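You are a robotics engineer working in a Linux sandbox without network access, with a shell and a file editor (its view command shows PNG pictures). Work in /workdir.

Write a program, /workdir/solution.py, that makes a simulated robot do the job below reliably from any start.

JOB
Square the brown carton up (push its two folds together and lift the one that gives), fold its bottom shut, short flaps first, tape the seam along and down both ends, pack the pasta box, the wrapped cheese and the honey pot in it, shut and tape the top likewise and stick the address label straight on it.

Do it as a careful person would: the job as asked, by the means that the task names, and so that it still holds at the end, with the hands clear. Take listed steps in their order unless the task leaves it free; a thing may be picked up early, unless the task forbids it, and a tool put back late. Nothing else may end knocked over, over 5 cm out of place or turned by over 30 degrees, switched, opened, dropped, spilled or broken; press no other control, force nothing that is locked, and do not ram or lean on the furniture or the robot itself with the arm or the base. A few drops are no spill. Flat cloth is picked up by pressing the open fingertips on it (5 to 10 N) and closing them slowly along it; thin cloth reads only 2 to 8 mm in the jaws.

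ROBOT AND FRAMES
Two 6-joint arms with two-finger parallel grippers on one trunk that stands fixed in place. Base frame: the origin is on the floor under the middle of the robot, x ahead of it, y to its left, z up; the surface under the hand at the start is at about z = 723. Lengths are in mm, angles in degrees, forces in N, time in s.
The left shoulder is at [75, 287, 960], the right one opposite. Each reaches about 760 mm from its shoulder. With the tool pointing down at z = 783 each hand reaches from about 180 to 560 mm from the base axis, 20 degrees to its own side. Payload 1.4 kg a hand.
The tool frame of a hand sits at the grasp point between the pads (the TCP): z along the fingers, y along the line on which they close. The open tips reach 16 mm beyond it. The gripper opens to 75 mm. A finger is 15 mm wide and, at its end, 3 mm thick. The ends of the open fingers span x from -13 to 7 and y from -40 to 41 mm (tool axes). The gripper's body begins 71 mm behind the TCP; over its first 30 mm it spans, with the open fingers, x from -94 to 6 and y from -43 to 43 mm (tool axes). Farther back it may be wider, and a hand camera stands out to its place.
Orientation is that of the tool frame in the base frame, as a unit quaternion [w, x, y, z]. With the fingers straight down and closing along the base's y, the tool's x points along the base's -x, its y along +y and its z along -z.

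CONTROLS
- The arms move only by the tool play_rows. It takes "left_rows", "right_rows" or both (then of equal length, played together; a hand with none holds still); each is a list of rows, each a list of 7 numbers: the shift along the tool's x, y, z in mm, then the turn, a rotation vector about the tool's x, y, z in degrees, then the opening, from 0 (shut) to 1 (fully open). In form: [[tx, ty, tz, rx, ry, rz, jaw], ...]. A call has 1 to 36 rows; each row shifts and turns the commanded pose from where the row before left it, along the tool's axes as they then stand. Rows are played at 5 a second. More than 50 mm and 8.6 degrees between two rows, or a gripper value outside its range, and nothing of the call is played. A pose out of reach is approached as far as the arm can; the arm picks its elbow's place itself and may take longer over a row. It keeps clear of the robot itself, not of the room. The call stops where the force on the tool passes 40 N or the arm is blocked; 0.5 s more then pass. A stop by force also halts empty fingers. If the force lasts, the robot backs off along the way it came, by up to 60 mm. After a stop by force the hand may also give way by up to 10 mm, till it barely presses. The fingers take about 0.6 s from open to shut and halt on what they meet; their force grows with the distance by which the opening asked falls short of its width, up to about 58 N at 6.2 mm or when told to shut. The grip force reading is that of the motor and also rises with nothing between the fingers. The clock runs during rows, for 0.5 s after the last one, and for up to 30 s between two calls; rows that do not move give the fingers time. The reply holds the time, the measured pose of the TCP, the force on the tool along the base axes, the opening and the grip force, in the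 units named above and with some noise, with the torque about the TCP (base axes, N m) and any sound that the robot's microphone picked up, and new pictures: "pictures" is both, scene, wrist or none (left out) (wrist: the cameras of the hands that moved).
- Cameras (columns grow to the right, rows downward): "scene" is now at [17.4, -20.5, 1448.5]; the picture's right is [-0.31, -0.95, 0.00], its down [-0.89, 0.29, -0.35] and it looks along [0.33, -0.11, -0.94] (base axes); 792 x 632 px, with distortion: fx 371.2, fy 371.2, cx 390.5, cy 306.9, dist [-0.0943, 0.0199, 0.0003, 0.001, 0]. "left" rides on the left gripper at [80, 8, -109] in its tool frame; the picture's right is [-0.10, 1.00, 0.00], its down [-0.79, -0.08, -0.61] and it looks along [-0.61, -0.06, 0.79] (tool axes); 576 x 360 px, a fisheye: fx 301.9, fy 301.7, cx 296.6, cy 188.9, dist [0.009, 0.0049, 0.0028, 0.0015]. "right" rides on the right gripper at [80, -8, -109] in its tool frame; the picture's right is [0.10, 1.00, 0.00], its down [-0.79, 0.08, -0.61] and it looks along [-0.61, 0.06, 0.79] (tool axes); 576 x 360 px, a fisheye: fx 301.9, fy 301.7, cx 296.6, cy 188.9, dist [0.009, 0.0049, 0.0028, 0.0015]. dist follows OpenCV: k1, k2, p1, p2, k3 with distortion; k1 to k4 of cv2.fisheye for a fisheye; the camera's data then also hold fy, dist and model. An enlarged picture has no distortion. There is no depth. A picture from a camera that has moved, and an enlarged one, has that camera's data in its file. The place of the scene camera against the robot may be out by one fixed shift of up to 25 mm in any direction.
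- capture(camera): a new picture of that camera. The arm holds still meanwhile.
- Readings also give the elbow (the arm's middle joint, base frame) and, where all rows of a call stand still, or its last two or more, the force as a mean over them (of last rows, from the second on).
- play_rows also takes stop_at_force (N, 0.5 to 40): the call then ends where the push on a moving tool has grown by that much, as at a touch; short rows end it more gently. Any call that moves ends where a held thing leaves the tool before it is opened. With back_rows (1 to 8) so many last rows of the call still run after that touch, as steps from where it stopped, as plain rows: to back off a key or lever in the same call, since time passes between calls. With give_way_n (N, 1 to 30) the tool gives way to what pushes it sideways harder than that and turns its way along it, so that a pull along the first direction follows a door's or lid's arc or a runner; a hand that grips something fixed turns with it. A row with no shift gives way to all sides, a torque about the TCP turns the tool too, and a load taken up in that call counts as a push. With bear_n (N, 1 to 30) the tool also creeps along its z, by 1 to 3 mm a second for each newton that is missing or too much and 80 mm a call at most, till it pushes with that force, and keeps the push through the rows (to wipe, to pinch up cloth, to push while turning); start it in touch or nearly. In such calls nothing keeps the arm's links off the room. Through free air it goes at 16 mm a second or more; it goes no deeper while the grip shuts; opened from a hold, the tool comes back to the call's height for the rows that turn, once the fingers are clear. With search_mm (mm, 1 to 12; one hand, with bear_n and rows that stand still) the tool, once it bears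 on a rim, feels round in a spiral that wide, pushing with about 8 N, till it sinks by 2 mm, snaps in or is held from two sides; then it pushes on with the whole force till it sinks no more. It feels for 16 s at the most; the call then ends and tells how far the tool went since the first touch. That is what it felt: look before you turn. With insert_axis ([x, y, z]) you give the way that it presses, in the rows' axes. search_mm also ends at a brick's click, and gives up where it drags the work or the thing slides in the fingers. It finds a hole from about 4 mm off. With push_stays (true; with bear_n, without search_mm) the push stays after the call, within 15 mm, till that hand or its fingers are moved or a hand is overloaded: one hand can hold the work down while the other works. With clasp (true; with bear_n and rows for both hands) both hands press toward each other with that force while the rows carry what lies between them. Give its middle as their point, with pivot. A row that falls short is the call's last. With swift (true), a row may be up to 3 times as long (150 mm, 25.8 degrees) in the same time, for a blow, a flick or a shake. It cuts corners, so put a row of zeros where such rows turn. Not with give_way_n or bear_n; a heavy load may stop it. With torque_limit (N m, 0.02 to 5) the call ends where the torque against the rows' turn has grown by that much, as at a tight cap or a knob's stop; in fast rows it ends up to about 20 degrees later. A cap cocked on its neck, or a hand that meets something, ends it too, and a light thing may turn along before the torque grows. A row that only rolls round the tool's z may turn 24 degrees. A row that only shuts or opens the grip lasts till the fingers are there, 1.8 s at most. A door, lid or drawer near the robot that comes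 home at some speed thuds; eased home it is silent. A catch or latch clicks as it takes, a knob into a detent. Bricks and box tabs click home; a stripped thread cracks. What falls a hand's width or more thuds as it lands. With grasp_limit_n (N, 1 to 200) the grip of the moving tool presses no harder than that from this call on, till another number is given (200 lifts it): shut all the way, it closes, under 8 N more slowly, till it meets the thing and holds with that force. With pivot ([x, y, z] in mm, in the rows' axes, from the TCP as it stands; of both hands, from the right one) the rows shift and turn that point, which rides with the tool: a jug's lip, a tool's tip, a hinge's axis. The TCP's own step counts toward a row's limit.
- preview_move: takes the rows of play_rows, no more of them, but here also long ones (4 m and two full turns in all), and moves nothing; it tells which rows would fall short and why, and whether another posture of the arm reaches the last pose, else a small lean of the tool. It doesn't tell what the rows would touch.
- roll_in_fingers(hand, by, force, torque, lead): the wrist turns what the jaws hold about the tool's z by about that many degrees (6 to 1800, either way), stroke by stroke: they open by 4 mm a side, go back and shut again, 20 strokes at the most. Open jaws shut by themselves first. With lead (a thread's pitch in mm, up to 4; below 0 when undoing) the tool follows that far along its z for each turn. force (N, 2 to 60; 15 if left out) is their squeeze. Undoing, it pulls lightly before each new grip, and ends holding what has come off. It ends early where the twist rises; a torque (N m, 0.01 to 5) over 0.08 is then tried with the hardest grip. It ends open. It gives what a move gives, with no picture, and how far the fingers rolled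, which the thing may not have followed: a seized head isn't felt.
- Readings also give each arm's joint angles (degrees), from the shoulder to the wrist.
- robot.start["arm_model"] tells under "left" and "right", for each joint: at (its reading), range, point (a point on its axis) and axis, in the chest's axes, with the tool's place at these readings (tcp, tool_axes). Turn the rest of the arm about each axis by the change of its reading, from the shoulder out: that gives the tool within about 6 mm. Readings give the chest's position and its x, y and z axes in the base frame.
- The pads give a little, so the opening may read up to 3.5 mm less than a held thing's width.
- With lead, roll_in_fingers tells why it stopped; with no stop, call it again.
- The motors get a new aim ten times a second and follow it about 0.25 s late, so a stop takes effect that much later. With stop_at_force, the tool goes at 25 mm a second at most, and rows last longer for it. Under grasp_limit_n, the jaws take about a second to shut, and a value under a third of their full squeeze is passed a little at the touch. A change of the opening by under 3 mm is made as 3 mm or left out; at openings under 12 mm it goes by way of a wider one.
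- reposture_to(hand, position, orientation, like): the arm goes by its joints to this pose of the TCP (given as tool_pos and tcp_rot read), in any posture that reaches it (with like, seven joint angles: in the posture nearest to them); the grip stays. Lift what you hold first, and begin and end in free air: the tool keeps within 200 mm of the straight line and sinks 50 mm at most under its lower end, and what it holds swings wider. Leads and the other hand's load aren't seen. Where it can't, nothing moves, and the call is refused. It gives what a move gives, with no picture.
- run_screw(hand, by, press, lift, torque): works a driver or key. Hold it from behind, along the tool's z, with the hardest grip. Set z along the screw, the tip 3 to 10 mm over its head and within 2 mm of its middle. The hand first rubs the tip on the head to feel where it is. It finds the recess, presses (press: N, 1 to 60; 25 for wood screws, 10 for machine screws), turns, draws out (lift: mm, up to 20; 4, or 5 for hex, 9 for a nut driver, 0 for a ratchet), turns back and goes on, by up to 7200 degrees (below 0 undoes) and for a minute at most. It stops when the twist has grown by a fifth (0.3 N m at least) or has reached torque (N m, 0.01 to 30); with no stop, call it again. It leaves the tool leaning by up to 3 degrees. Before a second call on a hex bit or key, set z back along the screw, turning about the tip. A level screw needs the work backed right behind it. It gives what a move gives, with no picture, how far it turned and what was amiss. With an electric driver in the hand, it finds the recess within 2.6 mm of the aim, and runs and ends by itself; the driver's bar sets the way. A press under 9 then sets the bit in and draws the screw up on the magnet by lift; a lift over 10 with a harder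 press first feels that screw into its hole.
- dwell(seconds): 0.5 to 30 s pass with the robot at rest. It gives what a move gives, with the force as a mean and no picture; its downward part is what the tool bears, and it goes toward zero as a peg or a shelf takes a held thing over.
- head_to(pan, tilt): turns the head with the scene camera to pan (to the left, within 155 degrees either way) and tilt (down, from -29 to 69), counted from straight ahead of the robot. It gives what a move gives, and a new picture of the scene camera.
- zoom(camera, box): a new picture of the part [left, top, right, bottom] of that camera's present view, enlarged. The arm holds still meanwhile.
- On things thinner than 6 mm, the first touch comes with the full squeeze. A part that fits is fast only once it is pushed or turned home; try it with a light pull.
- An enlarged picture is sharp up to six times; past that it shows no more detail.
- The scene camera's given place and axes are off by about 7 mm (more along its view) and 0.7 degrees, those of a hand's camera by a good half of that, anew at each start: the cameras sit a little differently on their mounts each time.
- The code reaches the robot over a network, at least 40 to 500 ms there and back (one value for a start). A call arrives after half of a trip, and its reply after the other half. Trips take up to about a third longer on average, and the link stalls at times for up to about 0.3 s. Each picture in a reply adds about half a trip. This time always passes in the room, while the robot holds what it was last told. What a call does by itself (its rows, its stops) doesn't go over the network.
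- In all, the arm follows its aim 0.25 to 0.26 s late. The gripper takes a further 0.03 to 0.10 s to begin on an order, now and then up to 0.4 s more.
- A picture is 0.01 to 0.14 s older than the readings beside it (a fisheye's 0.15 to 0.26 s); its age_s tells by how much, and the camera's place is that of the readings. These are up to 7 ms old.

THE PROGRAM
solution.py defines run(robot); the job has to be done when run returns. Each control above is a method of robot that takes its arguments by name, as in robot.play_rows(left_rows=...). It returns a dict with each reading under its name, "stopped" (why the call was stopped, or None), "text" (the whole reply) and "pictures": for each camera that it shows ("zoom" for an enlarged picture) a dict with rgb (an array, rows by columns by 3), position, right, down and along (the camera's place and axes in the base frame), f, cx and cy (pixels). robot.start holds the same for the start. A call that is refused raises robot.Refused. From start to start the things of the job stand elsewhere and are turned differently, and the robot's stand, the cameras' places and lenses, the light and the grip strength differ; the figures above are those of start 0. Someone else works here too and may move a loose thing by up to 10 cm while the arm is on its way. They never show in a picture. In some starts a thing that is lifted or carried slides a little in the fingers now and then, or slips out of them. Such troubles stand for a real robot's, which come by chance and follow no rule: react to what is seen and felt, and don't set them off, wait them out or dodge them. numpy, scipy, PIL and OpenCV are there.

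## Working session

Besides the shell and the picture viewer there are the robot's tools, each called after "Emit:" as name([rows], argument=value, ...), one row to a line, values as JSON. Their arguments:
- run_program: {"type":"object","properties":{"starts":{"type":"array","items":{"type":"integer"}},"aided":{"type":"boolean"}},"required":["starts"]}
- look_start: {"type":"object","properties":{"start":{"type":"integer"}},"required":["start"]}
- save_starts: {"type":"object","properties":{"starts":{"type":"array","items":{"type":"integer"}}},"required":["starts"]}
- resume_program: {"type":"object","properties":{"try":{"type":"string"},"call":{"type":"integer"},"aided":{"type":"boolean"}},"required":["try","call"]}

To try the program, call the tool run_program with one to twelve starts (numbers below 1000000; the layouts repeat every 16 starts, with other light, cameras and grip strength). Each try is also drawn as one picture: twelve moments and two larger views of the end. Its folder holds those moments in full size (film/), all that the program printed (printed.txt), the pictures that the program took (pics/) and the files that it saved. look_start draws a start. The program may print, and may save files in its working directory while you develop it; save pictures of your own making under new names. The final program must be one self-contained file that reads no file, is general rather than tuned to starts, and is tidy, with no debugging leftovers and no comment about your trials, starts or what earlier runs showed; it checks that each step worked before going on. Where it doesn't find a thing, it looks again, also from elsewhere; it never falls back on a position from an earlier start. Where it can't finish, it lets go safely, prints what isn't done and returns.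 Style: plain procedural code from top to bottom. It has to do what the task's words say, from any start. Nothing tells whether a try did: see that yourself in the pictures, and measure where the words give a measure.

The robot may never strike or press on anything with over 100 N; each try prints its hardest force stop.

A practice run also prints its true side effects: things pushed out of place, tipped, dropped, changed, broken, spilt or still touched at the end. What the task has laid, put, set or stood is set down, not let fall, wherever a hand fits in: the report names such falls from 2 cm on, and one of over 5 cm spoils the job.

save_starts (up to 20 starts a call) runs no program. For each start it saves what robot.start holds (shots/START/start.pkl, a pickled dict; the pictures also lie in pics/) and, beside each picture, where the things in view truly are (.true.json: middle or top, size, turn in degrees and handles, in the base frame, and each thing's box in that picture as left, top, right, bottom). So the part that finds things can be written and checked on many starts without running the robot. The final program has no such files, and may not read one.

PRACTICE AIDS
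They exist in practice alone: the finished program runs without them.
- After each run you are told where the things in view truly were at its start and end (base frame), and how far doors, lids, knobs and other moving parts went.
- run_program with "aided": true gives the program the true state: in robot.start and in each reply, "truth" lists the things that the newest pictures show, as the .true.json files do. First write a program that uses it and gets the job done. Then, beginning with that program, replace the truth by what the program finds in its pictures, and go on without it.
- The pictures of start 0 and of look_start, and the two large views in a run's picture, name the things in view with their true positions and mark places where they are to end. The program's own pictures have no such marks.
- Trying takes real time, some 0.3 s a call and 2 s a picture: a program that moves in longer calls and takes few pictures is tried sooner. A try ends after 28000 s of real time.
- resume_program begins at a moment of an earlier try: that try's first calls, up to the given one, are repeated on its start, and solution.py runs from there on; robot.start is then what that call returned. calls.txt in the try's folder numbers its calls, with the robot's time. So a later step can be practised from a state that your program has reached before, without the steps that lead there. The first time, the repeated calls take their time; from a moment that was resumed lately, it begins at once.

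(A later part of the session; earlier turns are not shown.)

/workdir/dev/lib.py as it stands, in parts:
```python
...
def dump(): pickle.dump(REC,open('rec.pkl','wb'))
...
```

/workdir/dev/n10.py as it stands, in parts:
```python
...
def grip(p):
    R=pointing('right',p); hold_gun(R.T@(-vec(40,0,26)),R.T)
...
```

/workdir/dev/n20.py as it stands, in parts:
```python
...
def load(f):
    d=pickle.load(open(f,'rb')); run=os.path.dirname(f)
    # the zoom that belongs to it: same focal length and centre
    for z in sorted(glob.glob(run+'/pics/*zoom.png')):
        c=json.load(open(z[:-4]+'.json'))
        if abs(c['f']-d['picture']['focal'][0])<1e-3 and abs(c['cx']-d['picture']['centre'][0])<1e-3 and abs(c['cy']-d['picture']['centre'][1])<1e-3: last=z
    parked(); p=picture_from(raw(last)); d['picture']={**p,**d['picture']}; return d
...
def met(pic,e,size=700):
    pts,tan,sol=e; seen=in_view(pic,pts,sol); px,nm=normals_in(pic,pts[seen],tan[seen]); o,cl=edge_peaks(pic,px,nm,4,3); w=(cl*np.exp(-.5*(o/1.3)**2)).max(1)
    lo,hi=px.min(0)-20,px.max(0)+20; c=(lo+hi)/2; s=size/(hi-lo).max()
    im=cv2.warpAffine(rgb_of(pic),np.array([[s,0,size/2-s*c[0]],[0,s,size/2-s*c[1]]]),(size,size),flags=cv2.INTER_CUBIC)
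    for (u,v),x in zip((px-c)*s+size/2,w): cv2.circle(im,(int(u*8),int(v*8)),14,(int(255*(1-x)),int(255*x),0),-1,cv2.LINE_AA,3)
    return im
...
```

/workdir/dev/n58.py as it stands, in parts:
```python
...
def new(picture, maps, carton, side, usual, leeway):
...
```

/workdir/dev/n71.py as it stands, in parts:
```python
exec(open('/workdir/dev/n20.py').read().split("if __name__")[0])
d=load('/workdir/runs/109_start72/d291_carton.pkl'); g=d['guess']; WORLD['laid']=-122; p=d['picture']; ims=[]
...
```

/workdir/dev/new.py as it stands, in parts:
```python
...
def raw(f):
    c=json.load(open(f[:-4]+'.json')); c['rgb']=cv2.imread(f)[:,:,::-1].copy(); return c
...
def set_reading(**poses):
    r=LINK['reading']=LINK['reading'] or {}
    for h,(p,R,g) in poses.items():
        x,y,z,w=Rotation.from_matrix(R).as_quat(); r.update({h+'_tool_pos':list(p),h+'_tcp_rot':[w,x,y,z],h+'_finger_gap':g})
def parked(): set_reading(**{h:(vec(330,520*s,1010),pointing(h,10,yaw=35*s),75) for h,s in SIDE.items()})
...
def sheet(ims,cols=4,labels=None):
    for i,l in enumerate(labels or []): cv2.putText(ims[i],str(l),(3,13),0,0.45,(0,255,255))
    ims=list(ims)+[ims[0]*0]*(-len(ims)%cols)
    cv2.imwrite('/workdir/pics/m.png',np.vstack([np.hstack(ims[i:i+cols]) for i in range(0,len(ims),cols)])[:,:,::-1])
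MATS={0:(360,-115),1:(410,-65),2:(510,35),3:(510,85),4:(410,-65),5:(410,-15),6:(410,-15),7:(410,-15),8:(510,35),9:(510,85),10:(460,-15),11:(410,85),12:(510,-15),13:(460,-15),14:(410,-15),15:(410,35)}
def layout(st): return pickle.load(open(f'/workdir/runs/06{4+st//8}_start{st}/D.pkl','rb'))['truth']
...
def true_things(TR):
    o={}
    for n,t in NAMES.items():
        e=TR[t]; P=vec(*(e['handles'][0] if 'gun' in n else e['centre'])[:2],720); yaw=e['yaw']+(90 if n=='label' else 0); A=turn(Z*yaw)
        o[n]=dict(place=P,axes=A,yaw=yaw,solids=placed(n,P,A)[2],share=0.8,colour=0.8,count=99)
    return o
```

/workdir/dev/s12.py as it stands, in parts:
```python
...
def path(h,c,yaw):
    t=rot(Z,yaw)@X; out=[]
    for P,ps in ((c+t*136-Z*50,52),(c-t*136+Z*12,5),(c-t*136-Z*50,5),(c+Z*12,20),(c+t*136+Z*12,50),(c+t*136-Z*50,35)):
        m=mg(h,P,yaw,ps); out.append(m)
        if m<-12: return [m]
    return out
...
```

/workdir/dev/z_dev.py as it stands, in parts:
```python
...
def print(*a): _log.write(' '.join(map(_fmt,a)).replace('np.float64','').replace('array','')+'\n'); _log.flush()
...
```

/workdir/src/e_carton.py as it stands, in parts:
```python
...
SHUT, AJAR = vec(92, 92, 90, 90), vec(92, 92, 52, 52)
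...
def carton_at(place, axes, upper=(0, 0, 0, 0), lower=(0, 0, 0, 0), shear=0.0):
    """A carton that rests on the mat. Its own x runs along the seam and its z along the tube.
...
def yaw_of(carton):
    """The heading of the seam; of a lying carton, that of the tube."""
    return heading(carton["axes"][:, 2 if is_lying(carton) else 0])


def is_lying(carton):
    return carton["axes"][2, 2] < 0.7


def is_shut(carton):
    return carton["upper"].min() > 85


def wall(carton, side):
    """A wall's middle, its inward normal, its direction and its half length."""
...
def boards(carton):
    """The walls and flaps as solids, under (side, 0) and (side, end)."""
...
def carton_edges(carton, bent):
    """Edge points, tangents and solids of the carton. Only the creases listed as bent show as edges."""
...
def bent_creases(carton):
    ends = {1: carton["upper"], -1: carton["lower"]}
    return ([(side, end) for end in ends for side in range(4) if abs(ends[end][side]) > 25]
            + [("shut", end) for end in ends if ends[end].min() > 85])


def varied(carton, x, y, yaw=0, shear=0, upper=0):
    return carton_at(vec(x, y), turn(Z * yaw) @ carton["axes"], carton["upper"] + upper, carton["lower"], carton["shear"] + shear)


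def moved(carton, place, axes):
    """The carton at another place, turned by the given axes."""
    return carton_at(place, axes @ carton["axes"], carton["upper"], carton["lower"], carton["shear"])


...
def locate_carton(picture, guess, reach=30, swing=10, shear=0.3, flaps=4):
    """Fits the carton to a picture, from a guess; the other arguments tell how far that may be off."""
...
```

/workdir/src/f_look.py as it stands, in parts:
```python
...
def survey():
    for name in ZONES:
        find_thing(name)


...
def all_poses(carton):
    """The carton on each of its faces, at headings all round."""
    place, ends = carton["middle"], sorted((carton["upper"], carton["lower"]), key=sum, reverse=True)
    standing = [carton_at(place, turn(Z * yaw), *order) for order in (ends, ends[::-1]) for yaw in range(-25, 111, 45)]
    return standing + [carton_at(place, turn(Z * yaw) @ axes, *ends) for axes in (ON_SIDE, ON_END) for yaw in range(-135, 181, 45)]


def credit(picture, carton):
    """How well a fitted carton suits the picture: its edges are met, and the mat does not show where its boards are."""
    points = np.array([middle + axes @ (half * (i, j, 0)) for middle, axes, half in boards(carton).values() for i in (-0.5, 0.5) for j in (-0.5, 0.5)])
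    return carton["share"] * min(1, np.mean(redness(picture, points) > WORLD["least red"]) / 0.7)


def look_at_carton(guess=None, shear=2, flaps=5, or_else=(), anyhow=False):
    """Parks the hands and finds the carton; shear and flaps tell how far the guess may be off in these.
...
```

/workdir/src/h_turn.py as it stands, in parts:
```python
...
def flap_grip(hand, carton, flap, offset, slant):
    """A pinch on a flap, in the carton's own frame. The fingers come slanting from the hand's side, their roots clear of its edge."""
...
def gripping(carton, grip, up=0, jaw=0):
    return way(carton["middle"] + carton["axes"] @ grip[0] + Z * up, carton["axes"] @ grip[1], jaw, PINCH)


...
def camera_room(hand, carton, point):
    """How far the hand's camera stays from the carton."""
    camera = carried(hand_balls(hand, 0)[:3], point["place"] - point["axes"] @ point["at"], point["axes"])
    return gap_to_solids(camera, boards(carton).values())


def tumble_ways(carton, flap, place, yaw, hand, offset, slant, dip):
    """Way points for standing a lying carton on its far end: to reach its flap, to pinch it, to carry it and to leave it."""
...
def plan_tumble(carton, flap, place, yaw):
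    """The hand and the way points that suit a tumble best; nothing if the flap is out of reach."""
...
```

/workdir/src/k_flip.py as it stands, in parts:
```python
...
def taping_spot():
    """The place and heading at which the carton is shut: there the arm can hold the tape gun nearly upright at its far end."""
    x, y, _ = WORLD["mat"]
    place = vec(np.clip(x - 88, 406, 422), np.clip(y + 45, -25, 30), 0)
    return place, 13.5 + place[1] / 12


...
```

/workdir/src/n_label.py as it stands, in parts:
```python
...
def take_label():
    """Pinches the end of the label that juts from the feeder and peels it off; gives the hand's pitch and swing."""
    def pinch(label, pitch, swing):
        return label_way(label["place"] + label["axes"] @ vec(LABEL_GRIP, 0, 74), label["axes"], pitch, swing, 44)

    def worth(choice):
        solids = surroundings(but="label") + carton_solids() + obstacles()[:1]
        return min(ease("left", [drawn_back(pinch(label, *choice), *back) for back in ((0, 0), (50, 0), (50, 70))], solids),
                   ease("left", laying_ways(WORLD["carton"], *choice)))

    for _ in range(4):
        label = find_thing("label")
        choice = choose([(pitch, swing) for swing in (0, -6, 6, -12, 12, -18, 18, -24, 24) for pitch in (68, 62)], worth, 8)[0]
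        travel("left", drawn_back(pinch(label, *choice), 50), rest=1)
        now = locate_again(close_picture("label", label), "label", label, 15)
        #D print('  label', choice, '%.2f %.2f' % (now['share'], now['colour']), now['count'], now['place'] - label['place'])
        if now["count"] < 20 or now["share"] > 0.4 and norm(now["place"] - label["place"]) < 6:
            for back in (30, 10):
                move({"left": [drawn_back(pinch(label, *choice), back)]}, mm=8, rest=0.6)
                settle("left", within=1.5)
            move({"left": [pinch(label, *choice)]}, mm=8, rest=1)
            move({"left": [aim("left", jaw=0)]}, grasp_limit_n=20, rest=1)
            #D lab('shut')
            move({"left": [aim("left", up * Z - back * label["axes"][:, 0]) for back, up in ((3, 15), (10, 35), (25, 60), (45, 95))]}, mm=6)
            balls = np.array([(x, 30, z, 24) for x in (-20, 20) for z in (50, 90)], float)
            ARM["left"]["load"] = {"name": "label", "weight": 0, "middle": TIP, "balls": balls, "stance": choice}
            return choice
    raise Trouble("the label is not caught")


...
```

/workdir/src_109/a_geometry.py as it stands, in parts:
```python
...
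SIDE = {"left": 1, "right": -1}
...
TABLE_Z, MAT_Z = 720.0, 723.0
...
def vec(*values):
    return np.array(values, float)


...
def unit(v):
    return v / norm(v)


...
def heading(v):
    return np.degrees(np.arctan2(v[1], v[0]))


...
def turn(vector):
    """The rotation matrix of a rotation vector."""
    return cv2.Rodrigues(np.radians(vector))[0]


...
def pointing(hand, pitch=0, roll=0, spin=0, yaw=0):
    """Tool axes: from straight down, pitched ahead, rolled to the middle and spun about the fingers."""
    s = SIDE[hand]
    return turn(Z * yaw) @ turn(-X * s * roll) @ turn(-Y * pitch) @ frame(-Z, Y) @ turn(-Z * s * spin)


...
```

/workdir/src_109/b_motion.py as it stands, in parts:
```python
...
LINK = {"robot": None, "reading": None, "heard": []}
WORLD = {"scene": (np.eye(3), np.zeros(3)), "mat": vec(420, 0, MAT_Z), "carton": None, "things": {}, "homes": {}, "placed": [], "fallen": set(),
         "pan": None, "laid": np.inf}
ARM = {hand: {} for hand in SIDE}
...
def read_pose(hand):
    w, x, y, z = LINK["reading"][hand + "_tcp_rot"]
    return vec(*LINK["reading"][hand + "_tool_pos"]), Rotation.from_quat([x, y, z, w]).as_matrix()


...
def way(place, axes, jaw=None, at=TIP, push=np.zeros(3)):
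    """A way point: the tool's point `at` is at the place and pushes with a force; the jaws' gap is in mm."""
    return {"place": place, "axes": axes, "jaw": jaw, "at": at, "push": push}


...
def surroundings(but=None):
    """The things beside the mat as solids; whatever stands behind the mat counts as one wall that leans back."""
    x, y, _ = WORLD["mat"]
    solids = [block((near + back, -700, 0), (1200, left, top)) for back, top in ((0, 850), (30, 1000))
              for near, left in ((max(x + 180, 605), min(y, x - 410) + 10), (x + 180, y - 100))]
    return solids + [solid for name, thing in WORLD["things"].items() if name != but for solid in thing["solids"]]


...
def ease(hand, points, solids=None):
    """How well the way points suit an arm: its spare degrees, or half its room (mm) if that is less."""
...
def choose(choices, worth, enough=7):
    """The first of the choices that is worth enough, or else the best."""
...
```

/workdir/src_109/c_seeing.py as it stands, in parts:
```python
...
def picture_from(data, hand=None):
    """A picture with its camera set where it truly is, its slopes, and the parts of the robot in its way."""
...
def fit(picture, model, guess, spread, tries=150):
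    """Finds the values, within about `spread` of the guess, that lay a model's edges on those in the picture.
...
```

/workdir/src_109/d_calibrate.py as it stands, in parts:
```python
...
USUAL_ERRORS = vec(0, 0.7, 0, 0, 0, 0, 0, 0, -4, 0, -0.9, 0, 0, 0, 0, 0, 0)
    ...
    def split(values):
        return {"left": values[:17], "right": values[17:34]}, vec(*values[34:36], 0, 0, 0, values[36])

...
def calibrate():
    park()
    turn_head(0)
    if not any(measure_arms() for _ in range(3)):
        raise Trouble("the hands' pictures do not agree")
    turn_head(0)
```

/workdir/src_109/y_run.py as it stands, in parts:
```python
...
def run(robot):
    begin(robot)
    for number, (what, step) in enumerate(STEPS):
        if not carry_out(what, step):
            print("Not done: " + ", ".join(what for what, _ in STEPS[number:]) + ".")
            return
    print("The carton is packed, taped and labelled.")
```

```bash
cd /workdir && cat > dev/n81.py <<'E'
exec(open('/workdir/dev/new.py').read())
for h in SIDE: ARM[h]['errors']=USUAL_ERRORS
def plan_value(carton, flap, place, yaw, verbose=False):
    def worth(choice):
        ways = sum(tumble_ways(carton, flap, place, yaw, *choice), [])
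        held = gripping(carton, flap_grip(choice[0], carton, flap, *choice[1:3]))
        if verbose: print(choice,[round(ease(choice[0],[w])) for w in ways],[round(ease(choice[0],[w],surroundings())) for w in ways],round(camera_room(choice[0], carton, held)))
        return min(ease(choice[0], ways, surroundings()), camera_room(choice[0], carton, held))
    edge, leans = boards(carton)[flap][2][1] - 117, ((60, 15), (60, 25), (65, 15), (65, 25), (60, 35), (65, 35), (70, 25), (70, 35))
    return choose([(hand, offset - edge, slant, dip) for slant, dip in leans for offset in (-10, -35, -60) for hand in SIDE], worth, 3.5)
def on_end(x,y,yaw): return carton_at(vec(x,y),turn(Z*yaw)@turn(Y*90),SHUT)
if __name__=='__main__':
    st=15; WORLD['mat']=vec(*MATS[st],MAT_Z)+vec(5,0,0); WORLD['things']=true_things(layout(st))
    place,yaw=taping_spot(); print(place,yaw)
    c=on_end(495,18,19.7); side=max(range(4), key=lambda side: wall(c, side)[0][2])
    print(plan_value(c,(side,-1),place,yaw,True))
E
time python3 dev/n81.py | cut -c1-220
```

```text
[406.  30.   0.] 16.0
('left', np.float64(30.0), 60, 15) [19, 30, 35, 37, 42, 50, 50, 55, 52, 41, 41, 41, 40, 38] [19, 30, 35, 37, 42, 50, 50, 55, 52, 41, 39, 33, 40, 38] 25
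(('left', np.float64(30.0), 60, 15), np.float64(19.260600014588164))
real	0m0.475s
user	0m0.586s
sys	0m0.042s
```

Emit:
save_starts(starts=[80,90,95])

```text
shots/80: start.pkl, pics/000_scene.true.json, pics/000_right.true.json, pics/000_left.true.json
shots/90: start.pkl, pics/000_scene.true.json, pics/000_right.true.json, pics/000_left.true.json
shots/95: start.pkl, pics/000_scene.true.json, pics/000_right.true.json, pics/000_left.true.json
```

```bash
cd /workdir && cat runs/111_start95/pics/218_right.json; echo; ls runs/111_start95/pics/*.png | xargs -n1 basename | tr '\n' ' '; head -70 runs/111_start95/calls.txt | awk '{printf "%s:%s ",$1,$4}'
```

```text
{"position": [452.5, -22.5, 1248.9], "right": [0.8319, 0.2293, 0.5052], "down": [0.4274, -0.8455, -0.3199], "along": [0.3537, 0.4821, -0.8015], "f": 301.9, "cx": 296.6, "cy": 188.9, "fy": 301.7, "dist": [0.009, 0.0049, 0.0028, 0.0015], "model": "fisheye", "age_s": 0.164}
000_left.png 000_right.png 000_scene.png 008_scene.png 009_zoom.png 010_zoom.png 011_left.png 014_left.png 016_left.png 019_left.png 022_left.png 024_left.png 027_left.png 030_left.png 033_left.png 035_left.png 038_left.png 041_right.png 044_right.png 046_right.png 049_right.png 052_right.png 054_right.png 057_right.png 059_right.png 062_right.png 064_right.png 067_right.png 069_zoom.png 070_scene.png 071_zoom.png 072_zoom.png 073_zoom.png 074_zoom.png 075_zoom.png 076_zoom.png 078_zoom.png 079_zoom.png 080_scene.png 081_zoom.png 082_zoom.png 083_scene.png 084_zoom.png 085_zoom.png 086_zoom.png 090_zoom.png 103_zoom.png 106_zoom.png 133_zoom.png 137_zoom.png 149_zoom.png 152_zoom.png 166_zoom.png 169_zoom.png 180_zoom.png 183_zoom.png 196_zoom.png 197_zoom.png 198_zoom.png 200_right.png 205_right.png 207_right.png 209_zoom.png 214_zoom.png 218_right.png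 242_zoom.png 251_right.png 252_zoom.png 281_zoom.png 282_zoom.png 285_zoom.png 296_zoom.png 297_zoom.png 298_zoom.png 302_zoom.png 303_zoom.png 304_zoom.png 308_zoom.png 311_zoom.png 312_zoom.png 313_zoom.png 317_zoom.png 1:play_rows 2:reposture_to 3:play_rows 4:play_rows 5:reposture_to 6:play_rows 7:head_to 8:zoom 9:zoom 10:capture 11:play_rows 12:capture 13:play_rows 14:capture 15:play_rows 16:capture 17:play_rows 18:capture 19:play_rows 20:capture 21:play_rows 22:capture 23:play_rows 24:capture 25:play_rows 26:capture 27:play_rows 28:capture 29:play_rows 30:capture 31:play_rows 32:capture 33:play_rows 34:capture 35:play_rows 36:capture 37:play_rows 38:capture 39:play_rows 40:capture 41:play_rows 42:capture 43:play_rows 44:capture 45:play_rows 46:capture 47:play_rows 48:capture 49:play_rows 50:capture 51:play_rows 52:capture 53:play_rows 54:zoom 55:head_to 56:zoom 57:zoom 58:zoom 59:zoom 60:zoom 61:zoom 62:zoom 63:zoom 64:head_to 65:zoom 66:zoom 67:head_to 68:zoom 69:zoom 70:zoom 
```

```bash
cd /workdir && cat > dev/rp.py <<'E'
"offline: replays calibration and survey of a try from its pictures (needs save_starts of that start)"
exec(open('/workdir/dev/n20.py').read().split("if __name__")[0])
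Q=[]
def num(f): return int(os.path.basename(f).split('_')[0])
def feed(run,first=1): Q[:]=[f for f in sorted(glob.glob(f'/workdir/runs/{run}/pics/*.png'),key=num) if num(f)>=first]
def nxt(kind):
    f=Q.pop(0); assert f.endswith(kind+'.png'),(f,kind); return raw(f)
def scene_picture(place,half): return picture_from(nxt('zoom'))
MOUNT={}
def set_hand(hand,d,gap=75):
    A=np.column_stack([d['right'],d['down'],d['along']]); u,_,vt=np.linalg.svd(A); R=u@vt@MOUNT[hand][1].T
    set_reading(**{hand:(vec(*d['position'])-R@MOUNT[hand][0],R,gap)})
def hand_picture(hand):
    d=nxt(hand); set_hand(hand,d); return picture_from(d,hand)
def turn_head(pan):
    if WORLD['pan']!=pan: WORLD['pan'],WORLD['view']=pan,picture_from(nxt('scene'))
def park(*h): parked()
def travel(*a,**k): pass
def mounts(run):
    st=run.split('start')[1]; s=pickle.load(open(f'/workdir/shots/{st}/start.pkl','rb')); LINK['reading']=dict(s)
    for h in SIDE:
        p,R=read_pose(h); d=s['pictures'][h]; MOUNT[h]=R.T@(vec(*d['position'])-p),R.T@np.column_stack([d['right'],d['down'],d['along']])
def replay(run):
    f=f'/workdir/runs/{run}/state.pkl'; mounts(run)
    if os.path.exists(f):
        w,a=pickle.load(open(f,'rb')); WORLD.update(w); ARM.update(a); parked(); return
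    for h in SIDE: ARM[h].update(errors=USUAL_ERRORS,trim=np.zeros(6),load=None,aim=way(vec(330,520*SIDE[h],1000),pointing(h,10,yaw=35*SIDE[h]),75))
    parked(); feed(run); calibrate(); survey(); pickle.dump((WORLD,ARM),open(f,'wb'))
def pic(run,n,kind='zoom'):
    d=raw(f'/workdir/runs/{run}/pics/{n:03d}_{kind}.png')
    if kind in SIDE: set_hand(kind,d); return picture_from(d,kind)
    return picture_from(d)
E
cat > dev/n80.py <<'E'
exec(open('/workdir/dev/rp.py').read())
r='111_start95'; replay(r); print(WORLD['mat'],WORLD['least red'],{k:(v['place'],v['yaw']) for k,v in WORLD['things'].items()})
WORLD['laid']=-122
p0=pic(r,281); c=locate_carton(p0,carton_at(vec(410,30),turn(Z*16),SHUT),60,15,2,0); print(c['middle'],yaw_of(c),c['share'])
yaw=yaw_of(c); grip=c['middle']-95*c['axes'][:,0]
end=moved(c, vec(510, np.clip(grip[1], -20, 40)), turn(Y * 90) @ turn(-Z * yaw))
feed(r,296); ims=[]
a=look_at_carton(end,flaps=1,or_else=[c],anyhow=True); print(a['middle'],yaw_of(a),a['share'],a['axes'],a['upper'],a['lower']); ims.append(met(pic(r,298),carton_edges(a,bent_creases(a))))
place,yaw=taping_spot(); side=max(range(4), key=lambda side: wall(a, side)[0][2]); print(plan_tumble(a,(side,-1),place,yaw) is None)
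sheet(ims,1)
E
time python3 dev/n80.py
```

```text
[414.3  35.  723. ] 0.06043107509613037 {'pasta box': (array([298.2, 333.8, 720. ]), np.float64(56.071580884026105)), 'wrapped cheese': (array([321., 468., 720.]), np.float64(-90.52163326071837)), 'label': (array([514.8, 359.7, 720. ]), np.float64(7.311830610205723)), 'honey pot': (array([ 438.3, -446.5,  720. ]), np.float64(-2.386003182316516e-05)), 'tape gun': (array([ 338.6, -310.8,  720. ]), np.float64(-1.2077957420126746))}
[460.6  30.2 854.5] 13.772130387236638 0.4421366578521712
[483.7  15.  847.9] 19.141776240673227 0.4801314225848345 [[ 0.  -0.3  0.9]
 [-0.   0.9  0.3]
 [-1.   0.   0. ]] [92. 92. 90. 90.] [0. 0. 0. 0.]
False
real	0m40.363s
user	0m42.705s
sys	0m0.983s
```

```bash
cd /workdir && cat > dev/n80.py <<'E'
exec(open('/workdir/dev/rp.py').read())
r='111_start95'; replay(r)
for n in (196,197,198,209,214,242,252,281,282,285,296,297,298,302,303,304,308,311,312,313,317):
    p=pic(r,n); d=p['axes']@vec(*((p['size']/2-p['centre'])/p['focal']),1); print(n,(p['eye']+d*(850-p['eye'][2])/d[2]).round(),p['focal'][0])
WORLD['laid']=-122
p0=pic(r,281); c=locate_carton(p0,carton_at(vec(420,30),turn(Z*16),SHUT),30,10,2,0); print(c['middle'],yaw_of(c),c['share'],c['shear'])
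yaw=yaw_of(c); grip=c['middle']-95*c['axes'][:,0]
end=moved(c, vec(510, np.clip(grip[1], -20, 40)), turn(Y * 90) @ turn(-Z * yaw))
feed(r,296); ims=[met(p0,carton_edges(c,bent_creases(c)))]
a=look_at_carton(end,flaps=1,or_else=[c],anyhow=True); print(a['middle'],yaw_of(a),a['share'],a['axes'],a['upper'],a['lower']); ims.append(met(pic(r,298),carton_edges(a,bent_creases(a))))
place,yaw=taping_spot(); side=max(range(4), key=lambda side: wall(a, side)[0][2]); print(plan_tumble(a,(side,-1),place,yaw) is None)
sheet(ims,2)
E
time python3 dev/n80.py
```

```text
196 [408.  26. 850.] 761.4
197 [ 267. -245.  850.] 900.0
198 [ 381. -263.  850.] 1123.5
209 [409.  22. 850.] 764.2
214 [409.  22. 850.] 764.2
242 [537.  52. 850.] 828.0
252 [535.  51. 850.] 825.0
281 [537.  46. 850.] 828.5
282 [560.  51. 850.] 1230.7
285 [536.  50. 850.] 825.5
296 [517.  26. 850.] 825.0
297 [527.  28. 850.] 477.8
298 [405.  -8. 850.] 767.3
302 [405.  -8. 850.] 767.3
303 [405.  -8. 850.] 442.8
304 [487.  17. 850.] 812.4
308 [405.  -9. 850.] 767.3
311 [405.  -8. 850.] 767.3
312 [405.  -8. 850.] 442.8
313 [487.  17. 850.] 812.4
317 [405.  -9. 850.] 767.3
[439.6  24.9 854.5] 13.915121336972003 0.41852342051059893 -1.8892367488355695
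[484.6  15.2 848.7] 19.446338121467505 0.498741630784069 [[ 0.  -0.3  0.9]
 [-0.   0.9  0.3]
 [-1.  -0.   0. ]] [92. 92. 90. 90.] [0. 0. 0. 0.]
False
real	0m27.251s
user	0m26.949s
sys	0m0.448s
```

```bash
cd /workdir && cat > dev/n80.py <<'E'
exec(open('/workdir/dev/rp.py').read())
r='111_start95'; replay(r)
WORLD['laid']=-122
p0=pic(r,281); c=locate_carton(p0,carton_at(vec(537,48),turn(Z*16),SHUT),30,10,2,0); print(c['middle'],yaw_of(c),c['share'],c['shear'])
yaw=yaw_of(c); grip=c['middle']-95*c['axes'][:,0]
end=moved(c, vec(510, np.clip(grip[1], -20, 40)), turn(Y * 90) @ turn(-Z * yaw))
feed(r,296); ims=[met(p0,carton_edges(c,bent_creases(c)))]
a=look_at_carton(end,flaps=1,or_else=[c],anyhow=True); print(a['middle'],yaw_of(a),a['share'],a['axes'],a['upper'],a['lower']); ims.append(met(pic(r,298),carton_edges(a,bent_creases(a))))
place,yaw=taping_spot(); side=max(range(4), key=lambda side: wall(a, side)[0][2]); print(plan_tumble(a,(side,-1),place,yaw) is None)
p=pic(r,298)
res=[locate_carton(p,g,60,25,2,1) for g in all_poses({**end,'middle':vec(440,0,850)})]
for a in sorted(res,key=lambda a:-credit(p,a))[:6]:
    print(a['middle'],yaw_of(a),'%.2f %.2f'%(a['share'],credit(p,a)),a['count'],a['axes'][2],a['upper']); ims.append(met(p,carton_edges(a,bent_creases(a))))
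sheet([cv2.resize(i,(450,450)) for i in ims],4)
E
time python3 dev/n80.py
```

```text
[523.2  45.7 854.5] 13.767032421912742 0.7478405533668652 -1.6846265376951002
[484.7  15.1 848.9] 19.385393822035244 0.49627645203692294 [[ 0.  -0.3  0.9]
 [ 0.   0.9  0.3]
 [-1.   0.   0. ]] [92. 92. 90. 90.] [0. 0. 0. 0.]
False
[482.5   8.4 776. ] 18.94644527235492 0.51 0.51 166 [0. 0. 1.] [-0.3 -0.3 -1.5 -1.1]
[484.4  14.8 848.5] 19.006701059688428 0.49 0.49 170 [-1.  0.  0.] [92. 92. 90. 90.]
[484.4  14.8 848.5] 19.006701059685117 0.49 0.49 170 [-1.  0.  0.] [92. 92. 90. 90.]
[403.6 -10.  851.7] -157.90189920013472 0.48 0.48 132 [-1.  0.  0.] [92. 92. 90. 90.]
[403.6 -10.  851.7] -157.90189920013393 0.48 0.48 132 [-1.  0.  0.] [92. 92. 90. 90.]
[504.  -34.5 806.8] -71.4348750475173 0.39 0.39 164 [0. 1. 0.] [92. 92. 90. 90.]
real	0m37.215s
user	0m36.685s
sys	0m0.736s
```

View /workdir/pics/m.png

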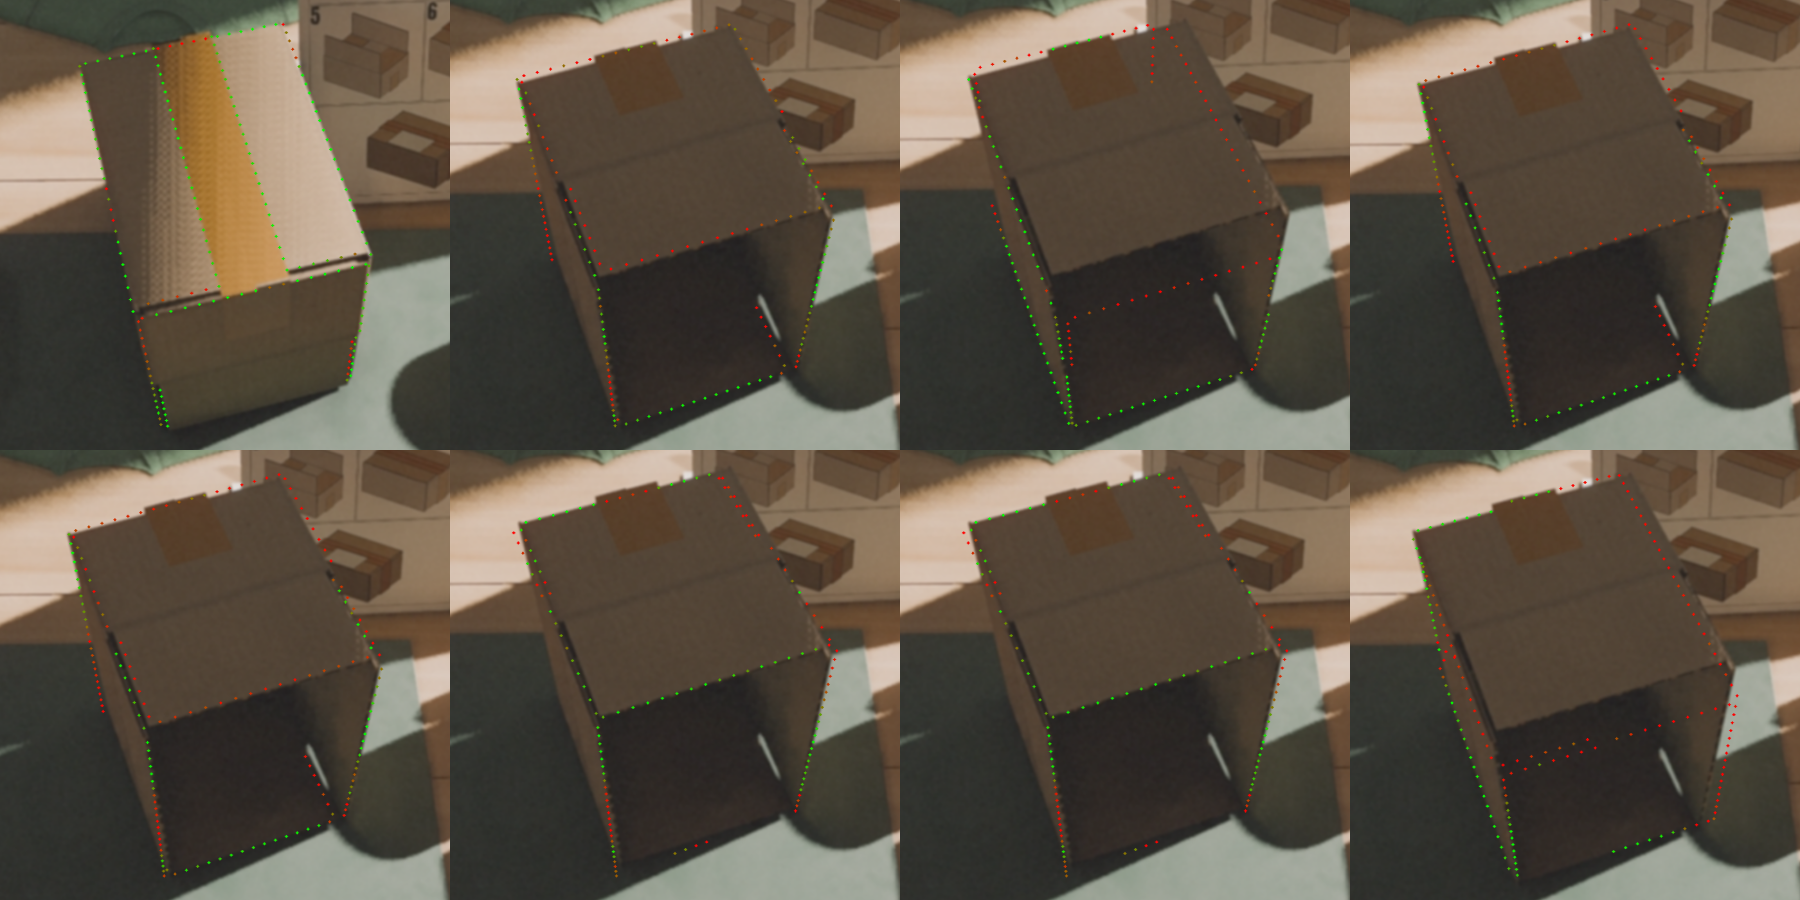

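```bash
cd /workdir && cat > dev/n82.py <<'E'
exec(open('/workdir/dev/n20.py').read().split("if __name__")[0])
first=True
for f in sorted(glob.glob('/workdir/runs/10[479]*/d*_carton.pkl')):
    d=pickle.load(open(f,'rb')); g=d['guess']
    if not (is_lying(g) and is_shut(g)): continue
    TR=d['truth']
    if first: print({k:v for k,v in TR.items() if 'flap' in k or 'wall' in k}.keys()); print(TR['left top flap']); first=False
    P=lambda k:vec(*TR[k]['pivot'])
    try:
        hi=max(('left','right'),key=lambda s:P(s+' top flap')[2]); lo='left' if hi=='right' else 'right'
        up=P(hi+' top flap')+P(hi+' bottom flap')-P(lo+' top flap')-P(lo+' bottom flap'); ax=P(hi+' bottom flap')-P(hi+' top flap'); yaw=heading(ax); R=turn(Z*yaw); u=R.T@unit(up)
        print(f[14:],'yaw %.0f'%yaw,'tilt fwd %.1f side %.1f'%(np.degrees(u[0]),np.degrees(u[1])),'z',P(hi+' top flap')[2],P(hi+' bottom flap')[2],P(lo+' top flap')[2],P(lo+' bottom flap')[2],[round(TR[k+' top flap'].get('angle',TR[k+' top flap'].get('value',0))) for k in (lo,hi,'front','back')],'share %.2f'%d['found']['share'],'shear %.1f'%d['found']['shear'])
    except KeyError as e: print(f[14:],e)
E
python3 dev/n82.py | cut -c1-330
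```

```text
dict_keys(['back wall', 'back bottom flap', 'front bottom flap', 'left bottom flap', 'left wall', 'back top flap', 'front top flap', 'left top flap', 'right wall', 'right bottom flap', 'right top flap'])
{'name': 'brown carton left top flap', 'centre': [426.0, -17.0, 726.0], 'handles': [[393.0, -15.0, 726.0]], 'moves': 'turns', 'axis': [0.06, 1.0, 0.0], 'pivot': [466.0, -19.0, 725.0], 'now': 1.3, 'shut_open': [90.0, 0.0]}
104_start32/d657_carton.pkl yaw -4 tilt fwd 0.0 side -0.2 z 968.0 968.0 725.0 725.0 [0, 0, 0, 0] share 0.61 shear -0.1
104_start34/d286_carton.pkl yaw -1 tilt fwd 0.0 side -0.1 z 968.0 968.0 725.0 725.0 [0, 0, 0, 0] share 0.70 shear -0.2
104_start36/d324_carton.pkl yaw 9 tilt fwd -0.0 side 1.4 z 968.0 968.0 725.0 725.0 [0, 0, 0, 0] share 0.43 shear 0.6
104_start39/d320_carton.pkl yaw 1 tilt fwd 0.0 side 0.9 z 968.0 968.0 725.0 725.0 [0, 0, 0, 0] share 0.65 shear -0.2
104_start40/d287_carton.pkl yaw -21 tilt fwd -22.6 side -11.8 z 968.0 968.0 808.0 725.0 [0, 0, 0, 0] share 0.52 shear -0.8
104_start42/d290_carton.pkl yaw -1 tilt fwd -7.4 side -6.5 z 968.0 968.0 808.0 725.0 [0, 0, 0, 0] share 0.51 shear 0.6
104_start43/d316_carton.pkl yaw 2 tilt fwd 0.0 side 0.7 z 968.0 968.0 725.0 725.0 [0, 0, 0, 0] share 0.61 shear 0.0
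104_start44/d335_carton.pkl yaw 1 tilt fwd -11.1 side -6.7 z 968.0 968.0 808.0 725.0 [0, 0, 0, 0] share 0.51 shear 0.7
104_start45/d319_carton.pkl yaw 16 tilt fwd 0.0 side -2.5 z 968.0 968.0 725.0 725.0 [0, 0, 0, 0] share 0.44 shear -0.0
104_start47/d294_carton.pkl yaw 1 tilt fwd -15.4 side -3.1 z 968.0 968.0 808.0 725.0 [0, 0, 0, 0] share 0.67 shear 0.5
104_start49/d627_carton.pkl yaw 8 tilt fwd 0.0 side 1.2 z 968.0 968.0 725.0 725.0 [0, 0, 0, 0] share 0.51 shear 0.7
107_start50/d304_carton.pkl yaw -2 tilt fwd -21.9 side -9.0 z 968.0 968.0 808.0 725.0 [0, 0, 0, 0] share 0.65 shear -0.3
107_start51/d310_carton.pkl yaw -8 tilt fwd 18.2 side 5.8 z 968.0 968.0 796.0 725.0 [0, 0, 0, 0] share 0.54 shear 0.6
107_start52/d331_carton.pkl yaw -1 tilt fwd -0.0 side 1.4 z 968.0 968.0 725.0 725.0 [0, 0, 0, 0] share 0.54 shear -0.1
107_start53/d336_carton.pkl yaw 2 tilt fwd -22.5 side -5.0 z 968.0 968.0 808.0 725.0 [0, 0, 0, 0] share 0.61 shear -2.1
107_start54/d306_carton.pkl yaw 3 tilt fwd 0.1 side 1.6 z 968.0 968.0 725.0 725.0 [0, 0, 0, 0] share 0.56 shear -0.5
107_start55/d309_carton.pkl yaw -1 tilt fwd -0.0 side 0.1 z 968.0 968.0 725.0 725.0 [0, 0, 0, 0] share 0.62 shear -0.8
107_start56/d287_carton.pkl yaw 3 tilt fwd -22.6 side -4.3 z 968.0 968.0 808.0 725.0 [0, 0, 0, 0] share 0.62 shear -2.2
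107_start57/d294_carton.pkl yaw 1 tilt fwd -22.3 side -6.8 z 968.0 968.0 808.0 725.0 [0, 0, 0, 0] share 0.66 shear -1.2
107_start61/d304_carton.pkl yaw 7 tilt fwd -11.1 side -6.9 z 968.0 968.0 808.0 725.0 [0, 0, 0, 0] share 0.55 shear 0.4
107_start62/d300_carton.pkl yaw 1 tilt fwd 0.0 side 0.5 z 968.0 968.0 725.0 725.0 [0, 0, 0, 0] share 0.67 shear -1.2
107_start63/d289_carton.pkl yaw 1 tilt fwd -8.3 side -3.3 z 968.0 968.0 808.0 725.0 [0, 0, 0, 0] share 0.59 shear 0.7
109_start64/d340_carton.pkl yaw 2 tilt fwd 0.0 side 1.1 z 968.0 968.0 725.0 725.0 [0, 0, 0, 0] share 0.54 shear -1.6
109_start65/d316_carton.pkl yaw 3 tilt fwd 0.0 side 0.8 z 968.0 968.0 725.0 725.0 [0, 0, 0, 0] share 0.61 shear -0.7
109_start66/d329_carton.pkl yaw 10 tilt fwd 0.1 side -1.1 z 968.0 968.0 725.0 725.0 [0, 0, 0, 0] share 0.58 shear 2.0
109_start67/d353_carton.pkl yaw 4 tilt fwd -23.6 side -8.5 z 968.0 968.0 808.0 725.0 [0, 0, 0, 0] share 0.59 shear 1.3
109_start68/d303_carton.pkl yaw -11 tilt fwd -0.0 side 2.0 z 968.0 968.0 725.0 725.0 [0, 0, 0, 0] share 0.55 shear -0.1
109_start69/d312_carton.pkl yaw -1 tilt fwd -21.9 side -8.8 z 968.0 968.0 808.0 725.0 [0, 0, 0, 0] share 0.50 shear -0.0
109_start72/d291_carton.pkl yaw 2 tilt fwd -28.1 side -5.5 z 968.0 968.0 808.0 725.0 [0, 0, 0, 0] share 0.51 shear -1.9
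109_start73/d291_carton.pkl yaw -1 tilt fwd -21.9 side -11.3 z 968.0 968.0 808.0 725.0 [0, 0, 0, 0] share 0.55 shear 1.1
109_start74/d308_carton.pkl yaw 9 tilt fwd -10.5 side -2.7 z 968.0 968.0 808.0 725.0 [0, 0, 0, 0] share 0.60 shear -0.5
109_start75/d296_carton.pkl yaw -1 tilt fwd -8.0 side -6.2 z 968.0 968.0 808.0 725.0 [0, 0, 0, 0] share 0.49 shear 1.3
109_start76/d302_carton.pkl yaw -1 tilt fwd -10.2 side -5.2 z 968.0 968.0 808.0 725.0 [0, 0, 0, 0] share 0.51 shear 0.7
109_start77/d302_carton.pkl yaw 0 tilt fwd -7.7 side -2.8 z 968.0 968.0 808.0 725.0 [0, 0, 0, 0] share 0.56 shear -0.9
```

```bash
cd /workdir && cat > dev/n83.py <<'E'
exec(open('/workdir/dev/n20.py').read().split("if __name__")[0])
ims=[];V=[]
for f in sorted(glob.glob('/workdir/runs/10[479]*/d*_carton.pkl'))[::1]:
    d=pickle.load(open(f,'rb')); g=d['guess']
    if not (is_lying(g) and is_shut(g)): continue
    d=load(f); WORLD['laid']=-122; c=d['found']; bent=bent_creases(c)
    def model(v):
        k=varied(c,*v[:4]); k['middle']=k['middle']+Z*v[4]; k['lower']=k['lower']+v[5:9]
        return carton_edges(k,bent)
    r=fit(d['picture'],model,vec(*c['middle'][:2],0,0,0,0,0,0,0),vec(4,4,1,1.5,4,3,3,3,3),200)
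    v=r['values'].copy(); v[:2]-=c['middle'][:2]; V.append(v); print(f[14:25],'%.2f -> %.2f'%(c['share'],r['share']),v)
    if len(ims)<6 and c['share']<0.54: ims.append(met(d['picture'],model(r['values']),600))
print(np.median(V,0)); sheet(ims,3)
E
time python3 dev/n83.py
```

```text
104_start32 0.61 -> 0.82 [-0.7  0.  -0.1  0.   0.2  6.6 -0.3  0.8  1.8]
104_start34 0.70 -> 0.83 [-2.9  0.2 -0.2  0.4 -0.2  4.2 -2.3  1.6  0.2]
104_start36 0.43 -> 0.60 [ 0.2  3.1  0.2 -0.7 -4.5  1.8  2.6  2.1 -1.8]
104_start39 0.65 -> 0.72 [ 0.9 -0.2  0.1 -0.6 -3.8  0.8 -1.4  1.5  0.1]
104_start40 0.52 -> 0.69 [-1.5  1.2  0.1  0.2 -0.9  2.2  1.3  2.8 -0.6]
104_start42 0.51 -> 0.64 [ 0.8 -0.1  0.1 -0.8  0.8  5.   1.2  1.3  2.8]
104_start43 0.61 -> 0.72 [ 0.1  0.2  0.3 -0.4 -4.3  2.3 -2.2  2.2  0.9]
104_start44 0.51 -> 0.63 [ 0.1  0.9  0.6 -1.  -0.   1.5  1.1  0.3  4.6]
104_start45 0.44 -> 0.56 [-0.4 -0.2 -0.1  0.3 -0.1  4.5  0.3  1.   2.5]
104_start47 0.67 -> 0.83 [-2.9 -0.1 -0.4 -0.6 -0.7  5.   1.5  1.3 -0.2]
104_start49 0.51 -> 0.67 [ 3.7 -0.3  0.2 -0.2 -3.9  2.6  1.4  3.8 -0.9]
107_start50 0.65 -> 0.83 [-2.  -0.1 -0.4  1.   3.4  0.9  1.4  2.3  0. ]
107_start51 0.54 -> 0.59 [ 2.8  0.5 -0.5  0.1 -5.6 -1.   0.4  1.8 -1. ]
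107_start52 0.54 -> 0.68 [-0.8  0.  -0.1  0.4  0.1  4.9 -0.2  5.  -0.2]
107_start53 0.61 -> 0.79 [-2.7  0.3 -0.4  1.7  4.5  1.7  3.6  2.4 -0.2]
107_start54 0.56 -> 0.65 [ 0.2 -0.  -0.1  0.1 -1.2  0.2  0.7  3.3  0.7]
107_start55 0.62 -> 0.81 [-2.4  0.3 -0.3  0.  -0.   3.   2.5  2.1 -0.4]
107_start56 0.62 -> 0.73 [-0.8  0.3 -0.6  0.8  2.4  0.5  0.4  2.  -1. ]
107_start57 0.66 -> 0.80 [-1.3  0.1 -0.7  0.6  2.   1.1  1.2  2.  -0.9]
107_start61 0.55 -> 0.64 [-0.8  0.1  0.1 -0.3  0.7  3.   0.4  0.1  2.9]
107_start62 0.67 -> 0.75 [-1.5  0.2 -0.7  0.6  3.   1.7  0.2  1.7 -0.9]
107_start63 0.59 -> 0.78 [-0.4 -0.  -0.1 -0.2 -2.5  0.7  1.6  2.9  0. ]
109_start64 0.54 -> 0.79 [ 1.1  0.3  0.   0.7  1.   8.7  2.1  2.8 -0.4]
109_start65 0.61 -> 0.76 [-3.5  1.5 -0.6  0.5  1.3  4.5 -3.8  2.5 -1. ]
109_start66 0.58 -> 0.73 [ 3.5 -1.   0.1 -0.9 -2.2  3.2  1.4 -1.4  0. ]
109_start67 0.59 -> 0.69 [-0.3  0.1 -0.2  0.1 -0.2  0.4 -0.1  1.6  2.3]
109_start68 0.55 -> 0.67 [-1.8  0.4 -0.4 -0.3 -0.9  3.2 -3.2  4.5 -0.8]
109_start69 0.50 -> 0.64 [-1.   0.2 -0.  -0.4 -1.3  3.4  0.8  0.8  3.7]
109_start72 0.51 -> 0.60 [-9.8 -0.1  0.1  0.8  0.9 -1.8  2.   2.  -1.1]
109_start73 0.55 -> 0.66 [-0.7  0.2  0.1 -0.3  1.7  3.1  0.8 -0.3  2.9]
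109_start74 0.60 -> 0.80 [-0.3  0.2 -0.6  0.4  1.2  5.4  0.9  1.7 -0.4]
109_start75 0.49 -> 0.63 [ 1.6 -0.1  0.  -1.   1.   5.1  1.3  1.2  3.4]
109_start76 0.51 -> 0.66 [ 1.4 -0.  -0.1 -0.6  0.5  6.3  1.7  2.8  2.5]
109_start77 0.56 -> 0.78 [-0.3  0.4 -0.6  0.6  1.1  6.1  0.5  2.1 -0.9]
[-0.5  0.1 -0.1  0.1  0.1  3.   0.8  2.  -0.1]
real	0m5.730s
user	0m10.290s
sys	0m0.319s
```

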